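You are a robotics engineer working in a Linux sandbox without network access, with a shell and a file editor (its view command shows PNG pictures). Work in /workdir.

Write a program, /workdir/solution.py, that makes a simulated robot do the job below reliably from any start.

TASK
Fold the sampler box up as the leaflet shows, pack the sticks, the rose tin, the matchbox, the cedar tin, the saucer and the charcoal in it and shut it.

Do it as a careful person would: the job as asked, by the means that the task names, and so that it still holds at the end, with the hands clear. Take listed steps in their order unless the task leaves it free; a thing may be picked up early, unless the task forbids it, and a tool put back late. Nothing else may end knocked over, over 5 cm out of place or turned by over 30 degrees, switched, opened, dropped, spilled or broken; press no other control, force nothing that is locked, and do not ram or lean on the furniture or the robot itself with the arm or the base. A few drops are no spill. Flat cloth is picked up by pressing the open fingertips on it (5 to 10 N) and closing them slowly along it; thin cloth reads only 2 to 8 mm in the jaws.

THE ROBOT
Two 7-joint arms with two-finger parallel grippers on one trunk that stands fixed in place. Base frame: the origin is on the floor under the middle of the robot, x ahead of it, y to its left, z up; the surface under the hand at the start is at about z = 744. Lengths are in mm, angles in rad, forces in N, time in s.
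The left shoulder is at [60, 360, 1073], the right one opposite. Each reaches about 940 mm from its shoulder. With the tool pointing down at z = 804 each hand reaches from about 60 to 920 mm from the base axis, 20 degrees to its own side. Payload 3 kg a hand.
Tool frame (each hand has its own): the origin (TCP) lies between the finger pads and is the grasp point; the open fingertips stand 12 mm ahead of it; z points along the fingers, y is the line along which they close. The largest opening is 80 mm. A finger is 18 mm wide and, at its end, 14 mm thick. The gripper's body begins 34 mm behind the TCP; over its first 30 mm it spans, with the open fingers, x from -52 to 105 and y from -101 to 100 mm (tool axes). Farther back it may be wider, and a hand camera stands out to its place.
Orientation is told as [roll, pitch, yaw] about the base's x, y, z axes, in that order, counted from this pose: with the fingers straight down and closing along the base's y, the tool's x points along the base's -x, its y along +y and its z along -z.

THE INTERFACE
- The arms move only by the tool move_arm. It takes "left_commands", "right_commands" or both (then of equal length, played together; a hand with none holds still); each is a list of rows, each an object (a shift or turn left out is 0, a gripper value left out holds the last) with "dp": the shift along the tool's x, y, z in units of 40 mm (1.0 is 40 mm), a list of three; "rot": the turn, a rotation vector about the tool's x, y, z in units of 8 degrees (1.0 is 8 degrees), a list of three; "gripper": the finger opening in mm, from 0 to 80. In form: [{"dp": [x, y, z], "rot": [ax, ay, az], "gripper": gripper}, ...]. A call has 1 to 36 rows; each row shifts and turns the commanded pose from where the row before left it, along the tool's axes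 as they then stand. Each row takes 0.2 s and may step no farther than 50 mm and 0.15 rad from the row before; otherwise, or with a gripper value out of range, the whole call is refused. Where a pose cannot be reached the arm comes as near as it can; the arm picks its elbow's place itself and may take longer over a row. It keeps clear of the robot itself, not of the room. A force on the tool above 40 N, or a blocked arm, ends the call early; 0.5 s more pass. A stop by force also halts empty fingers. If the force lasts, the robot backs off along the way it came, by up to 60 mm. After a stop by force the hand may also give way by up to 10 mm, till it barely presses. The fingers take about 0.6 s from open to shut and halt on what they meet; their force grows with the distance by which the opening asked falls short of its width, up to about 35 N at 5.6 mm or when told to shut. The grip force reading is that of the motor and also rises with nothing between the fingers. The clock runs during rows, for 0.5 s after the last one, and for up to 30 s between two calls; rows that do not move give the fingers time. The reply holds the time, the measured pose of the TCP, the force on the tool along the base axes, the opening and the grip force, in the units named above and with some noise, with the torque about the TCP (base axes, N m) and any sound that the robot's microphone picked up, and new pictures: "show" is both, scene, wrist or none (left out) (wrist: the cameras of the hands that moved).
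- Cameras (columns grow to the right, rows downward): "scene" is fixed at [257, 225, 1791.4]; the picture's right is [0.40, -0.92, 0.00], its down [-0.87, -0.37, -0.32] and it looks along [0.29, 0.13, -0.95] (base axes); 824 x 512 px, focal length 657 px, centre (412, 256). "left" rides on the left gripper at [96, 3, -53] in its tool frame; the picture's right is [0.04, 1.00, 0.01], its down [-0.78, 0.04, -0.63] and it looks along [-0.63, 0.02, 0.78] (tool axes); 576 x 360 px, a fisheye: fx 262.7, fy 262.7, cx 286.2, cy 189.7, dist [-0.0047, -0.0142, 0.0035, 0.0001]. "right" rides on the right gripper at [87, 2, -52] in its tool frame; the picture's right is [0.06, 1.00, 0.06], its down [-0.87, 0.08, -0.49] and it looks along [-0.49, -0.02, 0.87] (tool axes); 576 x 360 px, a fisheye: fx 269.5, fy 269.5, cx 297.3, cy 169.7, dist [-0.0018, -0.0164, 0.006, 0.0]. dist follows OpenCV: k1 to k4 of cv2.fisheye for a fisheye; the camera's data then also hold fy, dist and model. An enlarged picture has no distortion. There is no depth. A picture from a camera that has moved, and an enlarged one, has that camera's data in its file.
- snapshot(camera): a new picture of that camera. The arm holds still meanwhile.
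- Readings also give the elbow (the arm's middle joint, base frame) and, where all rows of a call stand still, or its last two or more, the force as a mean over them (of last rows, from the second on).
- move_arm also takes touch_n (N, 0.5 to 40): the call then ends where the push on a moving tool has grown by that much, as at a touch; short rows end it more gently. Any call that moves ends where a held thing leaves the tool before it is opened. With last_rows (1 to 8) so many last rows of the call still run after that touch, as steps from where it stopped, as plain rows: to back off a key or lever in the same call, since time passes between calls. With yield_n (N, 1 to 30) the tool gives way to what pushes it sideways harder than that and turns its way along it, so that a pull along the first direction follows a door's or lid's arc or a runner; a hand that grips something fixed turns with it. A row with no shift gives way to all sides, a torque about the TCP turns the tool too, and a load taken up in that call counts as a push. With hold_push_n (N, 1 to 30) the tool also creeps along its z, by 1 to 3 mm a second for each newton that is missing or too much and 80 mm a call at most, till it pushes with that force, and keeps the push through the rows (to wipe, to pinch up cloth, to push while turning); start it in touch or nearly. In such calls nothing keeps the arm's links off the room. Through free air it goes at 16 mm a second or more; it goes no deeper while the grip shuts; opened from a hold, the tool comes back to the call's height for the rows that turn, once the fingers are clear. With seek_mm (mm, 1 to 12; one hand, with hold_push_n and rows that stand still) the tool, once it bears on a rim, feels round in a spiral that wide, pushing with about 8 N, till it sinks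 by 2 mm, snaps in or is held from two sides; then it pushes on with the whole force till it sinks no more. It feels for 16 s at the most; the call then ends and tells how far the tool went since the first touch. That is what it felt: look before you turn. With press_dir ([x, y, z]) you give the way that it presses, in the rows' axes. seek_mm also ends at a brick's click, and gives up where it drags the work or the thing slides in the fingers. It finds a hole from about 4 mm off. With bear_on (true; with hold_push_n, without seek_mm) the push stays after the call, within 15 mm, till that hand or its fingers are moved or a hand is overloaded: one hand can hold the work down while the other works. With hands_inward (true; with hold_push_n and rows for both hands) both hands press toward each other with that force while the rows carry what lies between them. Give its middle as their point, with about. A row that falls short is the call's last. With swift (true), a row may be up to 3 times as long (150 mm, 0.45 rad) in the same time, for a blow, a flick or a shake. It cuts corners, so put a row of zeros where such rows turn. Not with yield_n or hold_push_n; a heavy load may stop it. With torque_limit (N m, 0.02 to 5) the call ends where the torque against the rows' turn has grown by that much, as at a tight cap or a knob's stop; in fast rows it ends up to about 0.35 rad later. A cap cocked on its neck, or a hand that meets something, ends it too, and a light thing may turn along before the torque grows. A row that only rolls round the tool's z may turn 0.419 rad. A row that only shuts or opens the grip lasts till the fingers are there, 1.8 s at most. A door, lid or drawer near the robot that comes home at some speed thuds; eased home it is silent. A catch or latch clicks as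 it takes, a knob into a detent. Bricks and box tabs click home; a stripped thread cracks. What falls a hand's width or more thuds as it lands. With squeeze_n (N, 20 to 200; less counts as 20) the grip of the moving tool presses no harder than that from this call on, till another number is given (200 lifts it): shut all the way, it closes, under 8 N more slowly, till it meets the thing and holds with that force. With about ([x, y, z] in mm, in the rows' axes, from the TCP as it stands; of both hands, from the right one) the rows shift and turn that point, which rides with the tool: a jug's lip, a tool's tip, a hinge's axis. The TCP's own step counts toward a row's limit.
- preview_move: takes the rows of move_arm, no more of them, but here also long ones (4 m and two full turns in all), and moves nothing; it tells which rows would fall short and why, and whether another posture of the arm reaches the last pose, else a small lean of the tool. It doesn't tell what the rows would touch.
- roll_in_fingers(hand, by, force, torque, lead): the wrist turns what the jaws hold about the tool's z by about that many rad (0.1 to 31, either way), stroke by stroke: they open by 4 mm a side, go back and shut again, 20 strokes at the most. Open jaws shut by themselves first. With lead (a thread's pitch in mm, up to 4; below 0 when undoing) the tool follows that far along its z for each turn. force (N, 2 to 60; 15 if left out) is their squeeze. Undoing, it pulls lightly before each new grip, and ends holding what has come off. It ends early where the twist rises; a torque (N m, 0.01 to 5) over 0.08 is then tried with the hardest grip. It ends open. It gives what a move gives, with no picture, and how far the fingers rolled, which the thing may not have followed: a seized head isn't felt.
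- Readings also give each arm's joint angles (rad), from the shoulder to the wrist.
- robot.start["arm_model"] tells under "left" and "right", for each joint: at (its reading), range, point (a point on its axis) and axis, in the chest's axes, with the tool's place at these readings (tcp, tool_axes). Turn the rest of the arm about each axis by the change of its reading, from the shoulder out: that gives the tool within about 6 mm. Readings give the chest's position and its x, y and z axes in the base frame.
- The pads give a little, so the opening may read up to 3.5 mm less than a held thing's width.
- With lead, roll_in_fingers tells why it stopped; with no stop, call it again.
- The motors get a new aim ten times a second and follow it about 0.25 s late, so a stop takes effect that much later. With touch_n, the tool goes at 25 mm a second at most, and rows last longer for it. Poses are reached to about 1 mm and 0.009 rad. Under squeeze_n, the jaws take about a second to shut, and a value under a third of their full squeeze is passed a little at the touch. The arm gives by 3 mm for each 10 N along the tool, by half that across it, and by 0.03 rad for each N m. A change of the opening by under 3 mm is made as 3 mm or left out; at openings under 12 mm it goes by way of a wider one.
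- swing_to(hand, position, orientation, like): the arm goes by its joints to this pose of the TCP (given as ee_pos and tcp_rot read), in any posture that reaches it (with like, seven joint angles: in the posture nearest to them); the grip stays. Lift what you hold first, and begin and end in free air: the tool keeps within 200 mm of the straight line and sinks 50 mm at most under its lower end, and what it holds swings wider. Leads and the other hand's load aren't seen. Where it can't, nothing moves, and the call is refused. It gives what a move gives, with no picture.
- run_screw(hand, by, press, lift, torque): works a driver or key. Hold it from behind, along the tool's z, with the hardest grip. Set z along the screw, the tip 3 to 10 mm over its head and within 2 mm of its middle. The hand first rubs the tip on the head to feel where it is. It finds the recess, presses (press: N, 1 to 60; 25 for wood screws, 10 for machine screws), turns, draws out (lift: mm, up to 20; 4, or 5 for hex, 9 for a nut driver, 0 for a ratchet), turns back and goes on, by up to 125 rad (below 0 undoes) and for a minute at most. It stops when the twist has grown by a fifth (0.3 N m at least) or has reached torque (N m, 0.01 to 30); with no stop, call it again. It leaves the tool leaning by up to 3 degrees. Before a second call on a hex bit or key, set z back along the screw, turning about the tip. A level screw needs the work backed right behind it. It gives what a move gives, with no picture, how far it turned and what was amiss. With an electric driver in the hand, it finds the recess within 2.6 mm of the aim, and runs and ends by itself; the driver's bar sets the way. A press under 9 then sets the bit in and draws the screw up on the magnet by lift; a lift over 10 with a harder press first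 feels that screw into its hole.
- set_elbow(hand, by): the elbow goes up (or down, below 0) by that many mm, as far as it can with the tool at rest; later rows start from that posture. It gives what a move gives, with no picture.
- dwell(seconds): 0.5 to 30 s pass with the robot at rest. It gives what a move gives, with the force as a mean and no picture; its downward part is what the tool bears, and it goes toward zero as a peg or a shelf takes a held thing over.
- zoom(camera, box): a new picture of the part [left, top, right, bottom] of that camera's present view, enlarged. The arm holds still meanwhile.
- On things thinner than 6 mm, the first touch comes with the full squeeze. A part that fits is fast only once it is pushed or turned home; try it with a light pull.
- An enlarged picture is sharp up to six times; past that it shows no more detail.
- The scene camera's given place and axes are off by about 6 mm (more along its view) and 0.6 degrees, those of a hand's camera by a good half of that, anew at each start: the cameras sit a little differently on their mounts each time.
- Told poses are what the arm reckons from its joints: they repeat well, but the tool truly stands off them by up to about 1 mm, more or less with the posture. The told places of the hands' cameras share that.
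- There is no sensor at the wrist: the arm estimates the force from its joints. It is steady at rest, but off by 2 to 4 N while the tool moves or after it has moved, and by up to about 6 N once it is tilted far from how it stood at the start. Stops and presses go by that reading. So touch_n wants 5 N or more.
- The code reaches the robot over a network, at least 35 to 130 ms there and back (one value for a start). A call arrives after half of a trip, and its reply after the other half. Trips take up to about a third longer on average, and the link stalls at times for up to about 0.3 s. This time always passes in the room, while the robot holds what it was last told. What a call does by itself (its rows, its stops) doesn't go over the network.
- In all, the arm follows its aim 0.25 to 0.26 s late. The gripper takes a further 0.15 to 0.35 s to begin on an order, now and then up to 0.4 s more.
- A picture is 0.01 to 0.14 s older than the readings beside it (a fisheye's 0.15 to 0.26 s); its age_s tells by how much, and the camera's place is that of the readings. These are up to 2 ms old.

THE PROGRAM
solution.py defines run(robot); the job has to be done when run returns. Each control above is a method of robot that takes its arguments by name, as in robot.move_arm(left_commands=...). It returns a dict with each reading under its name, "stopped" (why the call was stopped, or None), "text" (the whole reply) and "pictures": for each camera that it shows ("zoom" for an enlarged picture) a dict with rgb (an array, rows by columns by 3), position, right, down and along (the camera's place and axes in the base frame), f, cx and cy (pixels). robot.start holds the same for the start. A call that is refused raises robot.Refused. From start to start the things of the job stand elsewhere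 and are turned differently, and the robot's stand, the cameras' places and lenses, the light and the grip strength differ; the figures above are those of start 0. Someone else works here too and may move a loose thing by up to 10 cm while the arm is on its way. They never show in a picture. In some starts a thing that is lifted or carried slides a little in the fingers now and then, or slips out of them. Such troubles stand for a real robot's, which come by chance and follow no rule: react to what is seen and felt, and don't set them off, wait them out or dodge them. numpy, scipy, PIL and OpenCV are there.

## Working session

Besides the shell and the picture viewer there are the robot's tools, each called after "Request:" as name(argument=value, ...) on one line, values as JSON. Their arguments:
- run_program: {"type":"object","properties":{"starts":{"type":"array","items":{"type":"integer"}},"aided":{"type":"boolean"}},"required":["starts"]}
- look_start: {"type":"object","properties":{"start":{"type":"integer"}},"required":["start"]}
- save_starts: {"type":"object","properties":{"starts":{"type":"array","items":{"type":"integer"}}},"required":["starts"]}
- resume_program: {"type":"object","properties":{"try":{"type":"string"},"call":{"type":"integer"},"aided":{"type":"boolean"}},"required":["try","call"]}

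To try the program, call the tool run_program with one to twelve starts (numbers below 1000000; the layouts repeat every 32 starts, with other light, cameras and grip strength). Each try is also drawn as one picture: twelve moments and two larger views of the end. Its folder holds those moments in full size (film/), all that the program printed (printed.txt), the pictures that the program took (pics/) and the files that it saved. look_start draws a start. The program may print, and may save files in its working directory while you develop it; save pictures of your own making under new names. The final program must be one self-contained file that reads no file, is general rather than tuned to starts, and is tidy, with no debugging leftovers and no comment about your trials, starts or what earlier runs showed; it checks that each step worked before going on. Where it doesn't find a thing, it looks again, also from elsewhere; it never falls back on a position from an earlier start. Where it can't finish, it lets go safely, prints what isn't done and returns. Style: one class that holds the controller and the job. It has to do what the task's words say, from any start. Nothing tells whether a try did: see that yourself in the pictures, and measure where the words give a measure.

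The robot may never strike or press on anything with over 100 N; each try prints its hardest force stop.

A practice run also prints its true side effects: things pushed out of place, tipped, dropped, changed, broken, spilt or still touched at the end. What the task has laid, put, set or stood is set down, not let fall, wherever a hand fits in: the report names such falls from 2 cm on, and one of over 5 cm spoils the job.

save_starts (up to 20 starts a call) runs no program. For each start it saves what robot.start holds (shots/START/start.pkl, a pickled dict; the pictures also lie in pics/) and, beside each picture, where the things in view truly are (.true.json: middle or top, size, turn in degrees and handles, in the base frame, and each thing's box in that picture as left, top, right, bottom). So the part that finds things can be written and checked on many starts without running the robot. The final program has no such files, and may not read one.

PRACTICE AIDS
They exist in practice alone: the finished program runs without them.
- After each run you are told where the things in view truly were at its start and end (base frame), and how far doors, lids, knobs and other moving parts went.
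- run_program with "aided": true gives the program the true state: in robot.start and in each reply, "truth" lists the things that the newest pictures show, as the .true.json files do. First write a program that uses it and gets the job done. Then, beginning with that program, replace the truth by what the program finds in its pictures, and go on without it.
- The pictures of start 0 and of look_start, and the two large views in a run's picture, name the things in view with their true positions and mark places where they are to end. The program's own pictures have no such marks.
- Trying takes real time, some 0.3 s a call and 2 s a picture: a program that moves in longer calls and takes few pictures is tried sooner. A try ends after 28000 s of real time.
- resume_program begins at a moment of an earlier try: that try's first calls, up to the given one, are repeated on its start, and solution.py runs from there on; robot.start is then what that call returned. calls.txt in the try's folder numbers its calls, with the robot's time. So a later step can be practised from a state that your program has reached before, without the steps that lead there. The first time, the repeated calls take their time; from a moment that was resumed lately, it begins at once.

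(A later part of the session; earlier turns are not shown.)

View /workdir/out/a.png

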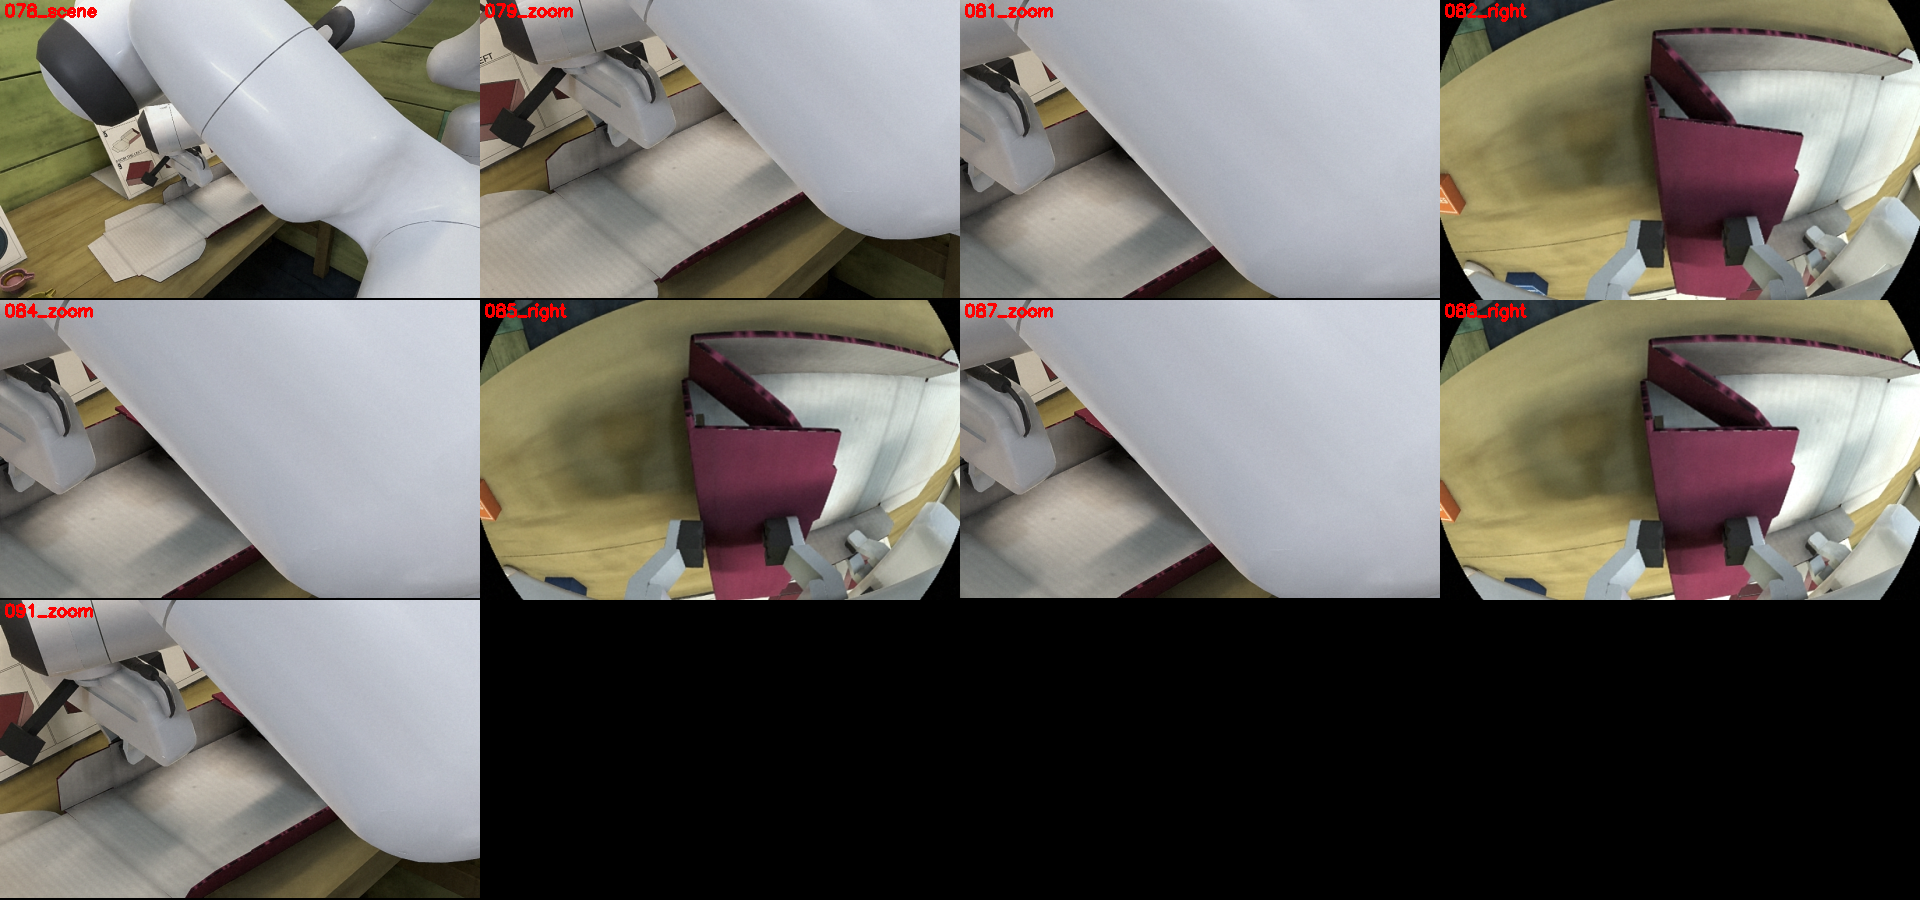

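```bash
cd /workdir; ls; cat dev/lib.py
```

```text
__pycache__
dev
out
pics
runs
shots
solution.py
start0
import json, pickle, math
import numpy as np, cv2
from scipy.spatial.transform import Rotation as Rot, Slerp
np.set_printoptions(suppress=True, precision=1, linewidth=200)
R0 = np.diag([-1.0, 1.0, -1.0])
def rx(d): return Rot.from_euler('x', d, degrees=True).as_matrix()
def ry(d): return Rot.from_euler('y', d, degrees=True).as_matrix()
def rz(d): return Rot.from_euler('z', d, degrees=True).as_matrix()
def V(*a): return np.array(a, float)
SHORT={'left side':'LS','right side':'RS','left front ear':'LFE','right front ear':'RFE','front wall':'FW','wall top':'WT','inner wall':'IW','left back ear':'LBE','right back ear':'RBE','back wall':'BW','lid':'LID','left lid wing':'LW','right lid wing':'RW','lid flap':'FLAP'}
class Abort(Exception): pass
STATE=None
class Counted:
    def __init__(s,robot,n): s._r=robot; s.n=n; s.start=robot.start; s.Refused=robot.Refused; s.before=None
    def __getattr__(s,k):
        f=getattr(s._r,k)
        def g(**kw):
            if s.before: s.before()
            s.n+=1
            return f(**kw)
        return g
def run(robot):
    st=pickle.loads(STATE) if STATE else None
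    robot=Counted(robot,st['n'] if st else 0)
    d=Dev(robot); states={}
    if st: d.cmd=st['cmd']; d.O=st['O']; d.B=st['B']
    def save(): states[robot.n]=dict(n=robot.n,cmd=dict(d.cmd),O=getattr(d,'O',None),B=getattr(d,'B',None))
    robot.before=save
    try: main(d,robot)
    except Abort:
        d.rep('ABORT'); d.joints('left'); d.joints('right'); d.zoom((0,0,30),220)
    finally:
        save(); pickle.dump(states,open('states.pkl','wb'))
class Dev:
    def __init__(s, robot):
        s.robot = robot; s.last = robot.start; s.truth={}
        s.cmd = {h: s.meas(h) for h in ('left', 'right')}
        s.take(robot.start)
        s.log=open('log.txt','w')
    def p(s,*a):
        print(*a,file=s.log,flush=True)
    def take(s, r):
        if 'left_ee_pos' in r: s.last = r
        s.seen=[]
        for t in r.get('truth') or []:
            s.truth[t['name']] = t; s.seen.append(t['name'])
    def frame_truth(s):
        b = s.truth['sampler box']
        s.set_frame(b['centre'][0], b['centre'][1], b['foot_top_z'][0], b['yaw'])
    def frame_fit(s):
        M={'':(0,0),' left side':(-86.5,0),' right side':(86.5,0),' front wall':(0,-86.5),' back wall':(0,86.5)}
        flat=lambda n: abs(s.truth.get('sampler box '+n,{}).get('now',0))<4
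        if flat('back wall'):
            M[' lid']=(0,135.5)
            if flat('lid'): M.update({' lid flap':(0,299.3),' left lid wing':(-82.2,217.4),' right lid wing':(82.2,217.4)})
        if flat('front wall'): M.update({' wall top':(0,-135.6),' inner wall':(0,-142.5)})
        for n,g in (('left',-1),('right',1)):
            if 'sampler box %s side'%n in s.seen:
                x=g*(86.5+25.2*math.cos(math.radians(s.truth['sampler box %s side'%n]['now'])))
                M.update({' %s front ear'%n:(x,-83.2),' %s back ear'%n:(x,83.2)})
        A=[];Bq=[]
        for n,p in M.items():
            if 'sampler box'+n in s.seen:
                t=s.truth['sampler box'+n]; A.append(p); Bq.append(t.get('pivot',t['centre'])[:2])
        if len(A)<3: s.p('   few points',len(A)); return
        A=np.array(A,float);Bq=np.array(Bq); a=A-A.mean(0); b=Bq-Bq.mean(0)
        yaw=math.degrees(math.atan2((a[:,0]*b[:,1]-a[:,1]*b[:,0]).sum(),(a*b).sum()))
        o=Bq.mean(0)-rz(yaw)[:2,:2]@A.mean(0); s.set_frame(o[0],o[1],s.O[2],yaw)
    def set_frame(s,x,y,z,yaw):
        s.O = V(x,y,z); s.B = rz(yaw)
    def meas(s, h):
        return V(*s.last[h + '_ee_pos']), Rot.from_euler('xyz', s.last[h + '_tcp_rot']).as_matrix() @ R0
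    def pose(s, p, R=np.eye(3), at=(0,0,12)):
        """box-frame point p for tool point `at`; R turns the down-pointing tool in box axes"""
        W = s.B @ R @ R0
        return s.O + s.B @ V(*p) - W @ V(*at), W
    def tip(s,h,at=(0,0,12)):
        p,R=s.meas(h); return s.B.T@(p+R@V(*at)-s.O)
    def force(s,h): return s.B.T@V(*s.last[h+'_wrist_force'])
    def path(s, left=None, right=None, step=40, turn=0.14, grip=None, hold=0, **kw):
        """left/right: lists of poses, of equal length"""
        ways = {h: w for h, w in (('left', left), ('right', right)) if w is not None}
        seq = {h: [] for h in ways}
        cur = {h: s.cmd[h] for h in ways}
        for i in range(len(next(iter(ways.values())))):
            n = 1
            for h, w in ways.items():
                n = max(n, math.ceil(np.linalg.norm(w[i][0] - cur[h][0]) / step), math.ceil(Rot.from_matrix(cur[h][1].T @ w[i][1]).magnitude() / turn))
            for h, w in ways.items():
                rv = Rot.from_matrix(cur[h][1].T @ w[i][1]).as_rotvec()
                for k in range(1, n + 1):
                    seq[h].append((cur[h][0] + (w[i][0] - cur[h][0]) * k / n, cur[h][1] @ Rot.from_rotvec(rv * k / n).as_matrix()))
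                cur[h] = w[i]
        for h in ways: seq[h] += [seq[h][-1]] * hold
        N = len(next(iter(seq.values())))
        for a in range(0, N, 36):
            args = {}
            for h in ways:
                rows = []; p, R = s.cmd[h]
                for q, Q in seq[h][a:a + 36]:
                    row = {'dp': (R.T @ (q - p) / 40).tolist(), 'rot': (Rot.from_matrix(R.T @ Q).as_rotvec() / math.radians(8)).tolist()}
                    g = grip.get(h) if isinstance(grip, dict) else grip
                    if g is not None: row['gripper'] = g
                    rows.append(row); p, R = q, Q
                args[h + '_commands'] = rows; s.cmd[h] = (p, R)
            r = s.robot.move_arm(**args, **kw); s.take(r)
            extra=[l for l in r['text'].split('\n') if not l.startswith(('time','left_','right_','chest','left joints','right joints','stops so far','stopped in'))]
            if extra: s.p('   note:',extra)
            for h in ways:
                if h+' hand out of reach' in r['text']: s.cmd[h]=s.meas(h)
            if r['stopped']:
                s.p('   stopped:', r['stopped'])
                for h in ways: s.cmd[h] = s.meas(h)
                if 'touch_n' not in kw: raise Abort()
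                break
            if 'out of reach' in r['text']: raise Abort()
        return r
    def preview(s, **ways):
        args={}
        for h,w in ways.items():
            rows=[]; p,R=s.cmd[h]
            for q,Q in w:
                rows.append({'dp': (R.T @ (q - p) / 40).tolist(), 'rot': (Rot.from_matrix(R.T @ Q).as_rotvec() / math.radians(8)).tolist()}); p,R=q,Q
            args[h+'_commands']=rows
        return s.robot.preview_move(**args)
    def mark(s,tag=''): s.take(s.robot.dwell(seconds=0.5)); s.p('MARK',tag,s.robot.n)
    def joints(s,h): s.p('   q',h[0],s.last[h+'_joint angles'])
    def go(s, h, *poses, **kw): return s.path(**{h: list(poses)}, **kw)
    def rep(s,tag='',hs='lr',at=(0,0,12)):
        f=lambda v:'['+' '.join('%.1f'%x for x in v)+']'
        s.p(tag,*[f"{h[0]}:{f(s.tip(h,at))} e{f(s.B.T@(s.meas(h)[0]-s.cmd[h][0]))} F{f(s.force(h))} w{s.last[h+'_grip_width']}" for h in ('left','right') if h[0] in hs])
    def px(s,cam,P):
        d=V(*P)-cam['position']; z=d@cam['along']
        return cam['cx']+cam['f']*(d@cam['right'])/z, cam['cy']+cam['f']*(d@cam['down'])/z
    def zoom(s,p=(0,0,20),half=200,tag=''):
        if not hasattr(s,'scene'):
            s.scene=(s.robot.start.get('pictures') or {}).get('scene') or s.robot.snapshot(camera='scene')['pictures']['scene']
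        P=s.O+s.B@V(*p); u,v=s.px(s.scene,P); k=half*s.scene['f']/np.linalg.norm(P-s.scene['position'])
        r=s.robot.zoom(camera='scene',box=[max(0,int(u-k)),max(0,int(v-k*.62)),min(824,int(u+k)),min(512,int(v+k*.62))]); s.take(r); s.angles(tag)
        return r
    def snap(s,c,tag=''):
        r=s.robot.snapshot(camera=c); s.take(r); s.angles(tag); return r['pictures'][c]
    def angles(s,tag=''):
        o=[]
        for n in s.seen:
            t=s.truth[n]
            if 'now' in t and abs(t['now'])>=0.5: o.append('%s=%.0f'%(SHORT.get(n[12:],n[12:]),t['now']))
            if n=='sampler box': o.append('box%s yaw%s tilt%s'%(s.B.T@(V(*t['centre'])-s.O),t['yaw'],t['tilt']))
        s.p('   >>',tag,' '.join(sorted(o)))
cs=lambda a:(math.cos(math.radians(a)),math.sin(math.radians(a)))
```

```bash
cd /workdir; cat dev/f.py; echo ------; cat dev/m.py; echo -----; cat dev/mk; echo ----; cat dev/show; echo ----; cat dev/kin.py
```

```text
def look(d,tag=''): d.zoom((0,0,10),240,tag); d.frame_fit()
def shove(d,to):
    aL=(9,0,12); P=lambda x,z:d.pose((x,40,z),ry(1.5),aL)
    d.go('left',P(120,120),grip=80); d.go('left',P(140,30),step=20); d.go('left',P(140,0.6),step=4,hold=1)
    d.go('left',P(135.5-to,0.6),step=6,hold=1); d.go('left',P(140-to,5),P(100-to,120)); look(d)
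def WR(d,a,pitch=0,dz=0,r=40,Y=-20):
    c=V(0,-191,0); return d.pose(c+rx(pitch)@(V(-86.5-r*cs(a)[0],Y,1.5+r*cs(a)[1])-c)+V(0,0,dz),rx(pitch)@ry(a-90)@rz(90),(0,0,0))
def WL(d,a,r=40,dx=0,dz=0,pitch=0,Y=65):
    c=V(0,86.5,0); return d.pose(c+rx(pitch)@(V(86.5+r*cs(a)[0],Y,1.5+r*cs(a)[1])-c)+V(dx,0,dz),rx(pitch)@ry(90-a)@rx(-12)@rz(-90),(0,0,0))
def face(a,r,o=0): return 86.5+r*cs(a)[0]+(1.5-o)*cs(a)[1], 1.5+r*cs(a)[1]-(1.5-o)*cs(a)[0]
def near(d):
    RL=rx(-15)@rz(-90); Y=-20
    R=ry(-20)@rz(90); at=(0,25,12)
    P=lambda x,z:d.pose((x,Y,z),R,at)
    d.path(left=[d.pose((30,60,70),RL)],right=[P(-150,60)],grip={'left':80,'right':50})
    d.path(left=[d.pose((30,60,12),RL)],right=[P(-142,10)])
    d.path(left=[d.pose((30,60,-4),RL)],right=[P(-142,-9)],step=1.5,hold=1)
    arc=lambda a:P(-86.5-49*cs(a)[0]+3.3+4,-9+49*cs(a)[1]-a/10)
    d.go('right',*[arc(a) for a in (0,8,16,24,32,40,50,60,70)],step=8); look(d,'near')
    d.go('right',WR(d,70),grip=0,step=8,hold=3); look(d)
    d.go('left',d.pose((30,60,30),RL),d.pose((90,180,100),RL))
    d.go('right',*[WR(d,a) for a in (80,90,100,110,120,128,120,110,100,90,80,70)],turn=.15)
def far(d):
    at=(0,40,12); YL=50
    P=lambda x,z,l:d.pose((x,YL,z),ry(l)@rz(-90),at)
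    d.go('right',WR(d,66,6,4))
    d.go('left',P(143,70,16),P(143,16,16),step=15); d.go('left',P(143,3,16),P(128,3,16),step=4); d.rep('touch',at=at); d.zoom((60,0,10),220)
    d.path(left=[P(126,3,8),P(124,3,0),P(120,10,-5),P(114,16,-9)],right=[WR(d,72,3,2),WR(d,76),WR(d,76),WR(d,76)],step=8); d.rep('bent',at=at); d.zoom((60,0,10),220)
    d.path(left=[P(102,26,0),P(86,32,10)],right=[WR(d,73),WR(d,70)],step=8); d.rep('up',at=at); look(d)
    d.go('left',*[P(*face(a,40,4),10) for a in (105,118,130)],step=6,hold=1); d.rep('over','l',at=at); look(d)
    d.go('left',WL(d,85),step=15); d.go('left',WL(d,85),grip=0,hold=3); d.rep('pinch')
    d.go('right',WR(d,70),grip=30,hold=2); d.go('right',WR(d,70,r=80)); look(d)
    d.go('left',WL(d,90),WL(d,90,dx=15),WL(d,90,dx=15,dz=-2)); look(d)

def front_ears(d):
    R=rx(15)@rz(90)
    for sg,dx,z in ((-1,14,24),(1,0,20)):
        P=lambda x,y,z=z:d.pose((sg*(x+dx),y,z),R)
        d.go('right',P(132,-124,80),P(132,-124),grip=0)
        d.go('right',P(70,-120),P(52,-105),P(45,-82),P(52,-68),P(59,-60),step=12); d.rep('in','r'); d.zoom((0,-30,30),200)
        d.go('right',P(45,-82),P(45,-120),P(45,-120,80),step=20); look(d,'free')
def front_wall(d):
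    at=(0,28,12); X=-30
    P=lambda y,z,l=0:d.pose((X,y,z),rx(l),at)
    d.path(left=[WL(d,90,pitch=-4.5)],right=[P(-200,70)],grip={'right':28}); d.zoom((0,-100,10),200)
    d.p(d.B.T@(V(*d.truth['sampler box inner wall']['centre'])-d.O))
    d.go('right',P(-200,15),step=15); d.go('right',P(-200,4),P(-189,4),step=4); d.rep('touch',at=at); d.snap('right')
    d.path(left=[WL(d,90,dz=-3)],right=[P(-184,12)],step=4); d.rep('bent',at=at); d.zoom((0,-100,10),200)
    d.go('right',P(-170,36),P(-150,58),P(-125,74),step=10); d.rep('up',at=at); d.zoom((0,-100,10),200)
    d.go('right',P(-100,78),P(-80,76,5),step=10); d.rep('up',at=at); d.zoom((0,-100,10),200); d.mark('fw up')
    d.go('right',P(-60,70,10),P(-45,62,12),P(-34,58,12),step=8); d.rep('over',at=at); d.zoom((0,-100,10),200); d.snap('right')
    for p in ((-33,46,12),(-33,32,8),(-40,17,0)):
        d.go('right',P(*p),step=4); d.rep('fork',at=at); d.zoom((0,-100,10),200); d.snap('right')
    d.go('right',P(-55,17),grip=0,hold=3); d.rep('squeeze'); d.zoom((0,-100,10),200); d.snap('right')
    d.go('right',P(-55,17),grip=40,hold=3); d.zoom((0,-100,10),200); d.snap('right')
------
def main(d,robot):
    at=(0,14,12); X=-30; look(d)
    P=lambda y,z,l=0:d.pose((X,y,z),rx(l),at)
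    d.go('right',P(-74,72,10),P(-62,66,12),step=8); d.rep('over',at=at); d.zoom((0,-100,10),200); d.snap('right')
    for p in ((-62,56,12),(-62,46,12),(-62,32,8),(-62,17,0)):
        d.go('right',P(*p),step=3); d.rep('fork','r',at=at); d.zoom((0,-100,10),200); d.snap('right')
    d.go('right',P(-69,17),grip=0,hold=3); d.rep('squeeze'); d.zoom((0,-100,10),200); d.snap('right')
    d.go('right',P(-69,17),grip=40,hold=3); d.zoom((0,-100,10),200); d.snap('right')
-----
#!/bin/bash
# mk exp.py [try call]
cd /workdir; cat dev/lib.py dev/f.py "$1" > solution.py
if [ -n "$2" ]; then python3 -c "
import pickle
print('STATE=',repr(pickle.dumps(dict(pickle.load(open('runs/$2/states.pkl','rb'))[$3-1],n=$3))))" >> solution.py; fi
python3 -m py_compile solution.py
----
#!/bin/bash
# show [cols] : log of last run, tile its pictures
cd /workdir; D=$(ls -d runs/* | tail -1); echo $D; cut -c1-${CUT:-220} $D/log.txt | tail -${N:-80}; tail -5 $D/printed.txt | cut -c1-300
F=$(ls $D/pics/*.png | grep -v /000_ | tail -${P:-12}); [ -n "$F" ] && W=${W:-620} dev/tile.py out/a.png ${1:-3} $F
----
import numpy as np, pickle, json, math
from scipy.spatial.transform import Rotation as Rot
np.set_printoptions(suppress=True, precision=2, linewidth=200)
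R0=np.diag([-1.,1,-1])
def rot(a,t):
    x,y,z=a; c,s=math.cos(t),math.sin(t); C=1-c
    return np.array([[c+x*x*C,x*y*C-z*s,x*z*C+y*s],[y*x*C+z*s,c+y*y*C,y*z*C-x*s],[z*x*C-y*s,z*y*C+x*s,c+z*z*C]])
rx=lambda d:rot((1,0,0),math.radians(d)); ry=lambda d:rot((0,1,0),math.radians(d)); rz=lambda d:rot((0,0,1),math.radians(d))
V=lambda *a:np.array(a,float)
class Arm:
    def __init__(s,st,h):
        m=st['arm_model'][h]; C=np.array(st['chest axes']).T; c=np.array(st['chest position'])
        s.q0=np.array(m['at']); s.lim=np.array(m['range']); s.pt=np.array(m['point'])@C.T+c
        s.ax=np.array(m['axis'])@C.T; s.ax/=np.linalg.norm(s.ax,axis=1)[:,None]
        s.tcp=C@m['tcp']+c; s.R=C@np.array(m['tool_axes']).T
    def fk(s,q):
        R=np.eye(3); t=np.zeros(3); P=[];A=[]
        for i in range(7):
            P.append(R@s.pt[i]+t); A.append(R@s.ax[i])
            R=R@rot(s.ax[i],q[i]-s.q0[i]); t=P[-1]-R@s.pt[i]
        return R@s.tcp+t,R@s.R,np.array(P),np.array(A)
    def jac(s,q):
        p,R,P,A=s.fk(q); return p,R,np.vstack([np.cross(A,p-P).T/1000,A.T])
    def ik(s,q,p,R,it=20,null=None):
        q=q.copy()
        for k in range(it):
            p1,R1,J=s.jac(q); e=np.r_[(p-p1)/1000,Rot.from_matrix(R@R1.T).as_rotvec()]
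            if k>1 and np.abs(e).max()<1e-4: break
            Ji=J.T@np.linalg.inv(J@J.T+1e-5*np.eye(6)); dq=Ji@e
            if null is not None: dq+=(np.eye(7)-Ji@J)@null(q)
            q=np.clip(q+dq*min(1,0.3/max(np.abs(dq).max(),1e-9)),s.lim[:,0],s.lim[:,1])
        return q,np.abs(e).max()
    def line(s,q,p,R,**k):
        p0,Q0=s.fk(q)[:2]; rv=Rot.from_matrix(R@Q0.T).as_rotvec(); n=int(max(np.linalg.norm(p-p0)/20,np.linalg.norm(rv)/0.07))+1; w=0
        for i in range(1,n+1):
            q,e=s.ik(q,p0+(p-p0)*i/n,Rot.from_rotvec(rv*i/n).as_matrix()@Q0,**k); w=max(w,e)
        return q,w
def start(n):
    st=pickle.load(open(f'/workdir/shots/{n}/start.pkl','rb')); T={}
    for c in ('scene','left','right'):
        j=json.load(open(f'/workdir/shots/{n}/pics/000_{c}.true.json'))
        for t in (j if isinstance(j,list) else j.get('things',[])): T[t['name']]=t
    return st,T
```

```bash
cd /workdir; ls runs | tail -5; ls runs/034_start19 runs/035_start19; cat runs/034_start19/log.txt | cut -c1-200; cat runs/035_start19/log.txt | cut -c1-200; ls out; cat dev/ortho.py; cat dev/tile.py
```

```text
031_start19
032_start19
033_start19
034_start19
035_start19
runs/034_start19:
calls.txt
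film
film.png
log.txt
pics
printed.txt
solution.py
states.pkl

runs/035_start19:
calls.txt
film
film.png
log.txt
pics
printed.txt
solution.py
states.pkl
   >>  IW=0 LFE=81 RFE=84 RS=90 WT=1 box[ 0.1 43.3  1. ] yaw-13.0 tilt0
   >>  BW=2 IW=0 LFE=81 RFE=84 RS=90 WT=1 box[ 0.4 -1.4  8. ] yaw-13.0 tilt4
[   2.1 -167.4   21. ]
touch l:[116.1 66.8 33.0] e[1.6 1.7 1.5] F[0.5 2.9 0.8] w2.9 r:[-30.8 -191.0 2.8] e[-0.7 -2.0 -1.2] F[-0.5 -4.2 -0.3] w27.4
   >>  BW=2 IW=0 LFE=81 RFE=84 RS=90 WT=1 box[1.5 2.9 7. ] yaw-13.0 tilt3
bent l:[116.7 64.5 31.0] e[2.2 2.1 4.2] F[-0.5 6.0 5.6] w2.9 r:[-30.5 -186.5 10.5] e[-0.4 -2.5 -1.5] F[0.6 -6.7 0.6] w27.4
   >>  FW=8 IW=5 LFE=81 RFE=84 RS=90 WT=6 box[1.5 2.9 1. ] yaw-14.0 tilt0
up l:[117.1 64.3 31.0] e[2.5 2.0 4.2] F[0.6 5.3 5.1] w2.9 r:[-30.5 -125.7 73.5] e[-0.4 -0.7 -0.5] F[1.5 -2.5 -0.2] w27.7
   >>  FW=37 IW=12 LFE=81 RFE=86 RS=90 WT=41 box[1.5 2.9 1. ] yaw-14.0 tilt0
up l:[116.8 63.9 31.0] e[2.3 1.7 4.2] F[-0.5 4.9 5.5] w2.9 r:[-30.5 -80.7 75.7] e[-0.4 -0.7 -0.3] F[1.8 -3.0 1.9] w27.7
   >>  FW=60 IW=11 LFE=87 RFE=88 RS=90 WT=64 box[1.5 2.9 1. ] yaw-14.0 tilt0
MARK fw up 61
over l:[117.1 64.4 31.0] e[2.6 2.2 4.2] F[1.5 5.3 4.3] w2.9 r:[-29.7 -38.3 61.3] e[0.1 -4.2 3.4] F[-2.4 -10.6 18.7] w28.4
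   >>  FW=92 IW=6 LFE=139 LS=66 RFE=120 RS=90 WT=71 box[1.5 2.9 1. ] yaw-14.0 tilt0
   >>  FW=92 IW=6 LFE=139 LS=66 RFE=120 RS=90 WT=71 box[1.5 2.9 1. ] yaw-14.0 tilt0
   stopped: stopped in row 4 (right hand): the force on the tool passed its limit at 43 N (the readings are from after the stop); the commanded pose is now the measured one
ABORT l:[89.0 65.6 31.1] e[2.5 3.1 4.3] F[0.3 2.5 -0.6] w2.9 r:[-28.9 -64.8 56.9] e[0.0 0.0 0.0] F[0.4 -0.9 6.3] w28.1
   q l [-0.08, 0.906, 0.634, 1.752, -0.482, 0.621, -1.072]
   q r [-1.536, -0.667, 2.18, 2.334, 1.342, 0.649, -0.175]
   >>  FW=91 IW=8 LFE=135 RFE=110 RS=90 WT=69 box[1.3 3.9 1. ] yaw-14.0 tilt0
   >>  FW=60 IW=11 LFE=87 RFE=88 RS=90 WT=64 box[1.5 2.9 1. ] yaw-14.0 tilt0
over l:[100.7 62.4 31.0] e[2.2 1.5 4.2] F[-0.5 4.5 5.8] w2.9 r:[-30.6 -62.6 65.3] e[-0.5 -0.7 -0.7] F[2.9 -0.5 1.9] w28.1
   >>  FW=90 IW=9 LFE=124 RFE=90 RS=90 WT=60 box[ 0.3 -0.6  1. ] yaw-14.0 tilt0
   >>  FW=90 IW=9 LFE=124 RFE=90 RS=90 WT=60 box[ 0.3 -0.6  1. ] yaw-14.0 tilt0
fork r:[-30.5 -61.5 58.1] e[-0.4 0.4 2.0] F[-0.1 1.0 8.9] w28.4
   >>  FW=89 IW=10 LFE=135 RFE=90 RS=90 WT=70 box[ 0.3 -0.6  1. ] yaw-14.0 tilt0
   >>  FW=89 IW=10 LFE=135 RFE=90 RS=90 WT=70 box[ 0.3 -0.6  1. ] yaw-14.0 tilt0
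fork r:[-30.3 -60.8 56.0] e[-0.2 1.2 10.0] F[-2.6 2.5 30.6] w28.4
   >>  FW=90 IW=10 LFE=141 RFE=90 RS=90 WT=74 box[ 0.3 -0.6  1. ] yaw-14.0 tilt0
   >>  FW=90 IW=10 LFE=141 RFE=90 RS=90 WT=74 box[ 0.3 -0.6  1. ] yaw-14.0 tilt0
   stopped: stopped in row 3 (right hand): the force on the tool passed its limit at 48 N (the readings are from after the stop); the commanded pose is now the measured one
ABORT l:[86.5 62.1 31.0] e[2.0 1.3 4.2] F[0.3 0.7 -1.2] w2.9 r:[-29.6 -74.2 54.3] e[0.0 0.0 0.0] F[0.4 2.4 5.9] w28.1
   q l [-0.077, 0.904, 0.632, 1.756, -0.482, 0.616, -1.065]
   q r [-1.536, -0.674, 2.173, 2.34, 1.337, 0.658, -0.173]
   >>  FW=90 IW=7 LFE=138 RFE=90 RS=90 WT=74 box[ 0.3 -0.6  1. ] yaw-13.0 tilt0
a.png
b.png
mont0.png
mont1.png
mont2.png
import json,sys,numpy as np,cv2
def load(f):
    c=json.load(open(f[:-4]+'.json')); c={k:(np.array(v) if isinstance(v,list) else v) for k,v in c.items()}; c['rgb']=cv2.imread(f)[:,:,::-1].copy(); return c
def project(c,P):
    d=P-c['position']; x=d@c['right']; y=d@c['down']; z=d@c['along']
    if c.get('model')=='fisheye':
        r=np.hypot(x,y); th=np.arctan2(r,z); k=c['dist']; td=th*(1+k[0]*th**2+k[1]*th**4+k[2]*th**6+k[3]*th**8); s=td/np.maximum(r,1e-9)
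        return c['cx']+c['f']*x*s, c['cy']+c.get('fy',c['f'])*y*s
    return c['cx']+c['f']*x/z, c['cy']+c.get('fy',c['f'])*y/z
def ortho(c,O,yaw,z,xr,yr,res):
    a=np.radians(yaw); B=np.array([[np.cos(a),-np.sin(a),0],[np.sin(a),np.cos(a),0],[0,0,1]])
    ys=np.arange(yr[1],yr[0],-1/res); xs=np.arange(xr[1],xr[0],-1/res)
    Y,X=np.meshgrid(ys,xs); P=np.stack([X,Y,X*0+z],-1)@B.T+O
    u,v=project(c,P); return cv2.remap(c['rgb'],u.astype('f4'),v.astype('f4'),cv2.INTER_CUBIC)
def grid(im,xr,yr,res,st=20):
    for y in range(-600,600,st):
        if yr[0]<y<yr[1]:
            u=int((yr[1]-y)*res); cv2.putText(im,str(y),(u-10,10),0,0.35,(255,255,0),1)
            for x in range(-600,600,st):
                if xr[0]<x<xr[1]: cv2.circle(im,(u,int((xr[1]-x)*res)),1,(255,0,0),-1)
    for x in range(-600,600,st):
        if xr[0]<x<xr[1]: cv2.putText(im,str(x),(0,int((xr[1]-x)*res)+3),0,0.35,(255,255,0),1)
    return im
#!/usr/bin/env python3
import sys, numpy as np, cv2, os
out=sys.argv[1]; cols=int(sys.argv[2]); fs=sys.argv[3:]
ims=[cv2.imread(f) for f in fs]
W=int(os.environ.get('W',0)) or max(i.shape[1] for i in ims)
ims=[cv2.resize(i,(W,int(i.shape[0]*W/i.shape[1])),interpolation=cv2.INTER_AREA if i.shape[1]>W else cv2.INTER_CUBIC) for i in ims]
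H=max(i.shape[0] for i in ims)
o=[]
for f,i in zip(fs,ims):
    c=np.zeros((H,W,3),np.uint8); c[:i.shape[0]]=i
    cv2.putText(c,os.path.basename(f)[:-4],(4,16),0,0.55,(0,0,255),2); o.append(c)
while len(o)%cols:o.append(o[0]*0)
cv2.imwrite(out,np.vstack([np.hstack(o[i:i+cols]) for i in range(0,len(o),cols)]))
```

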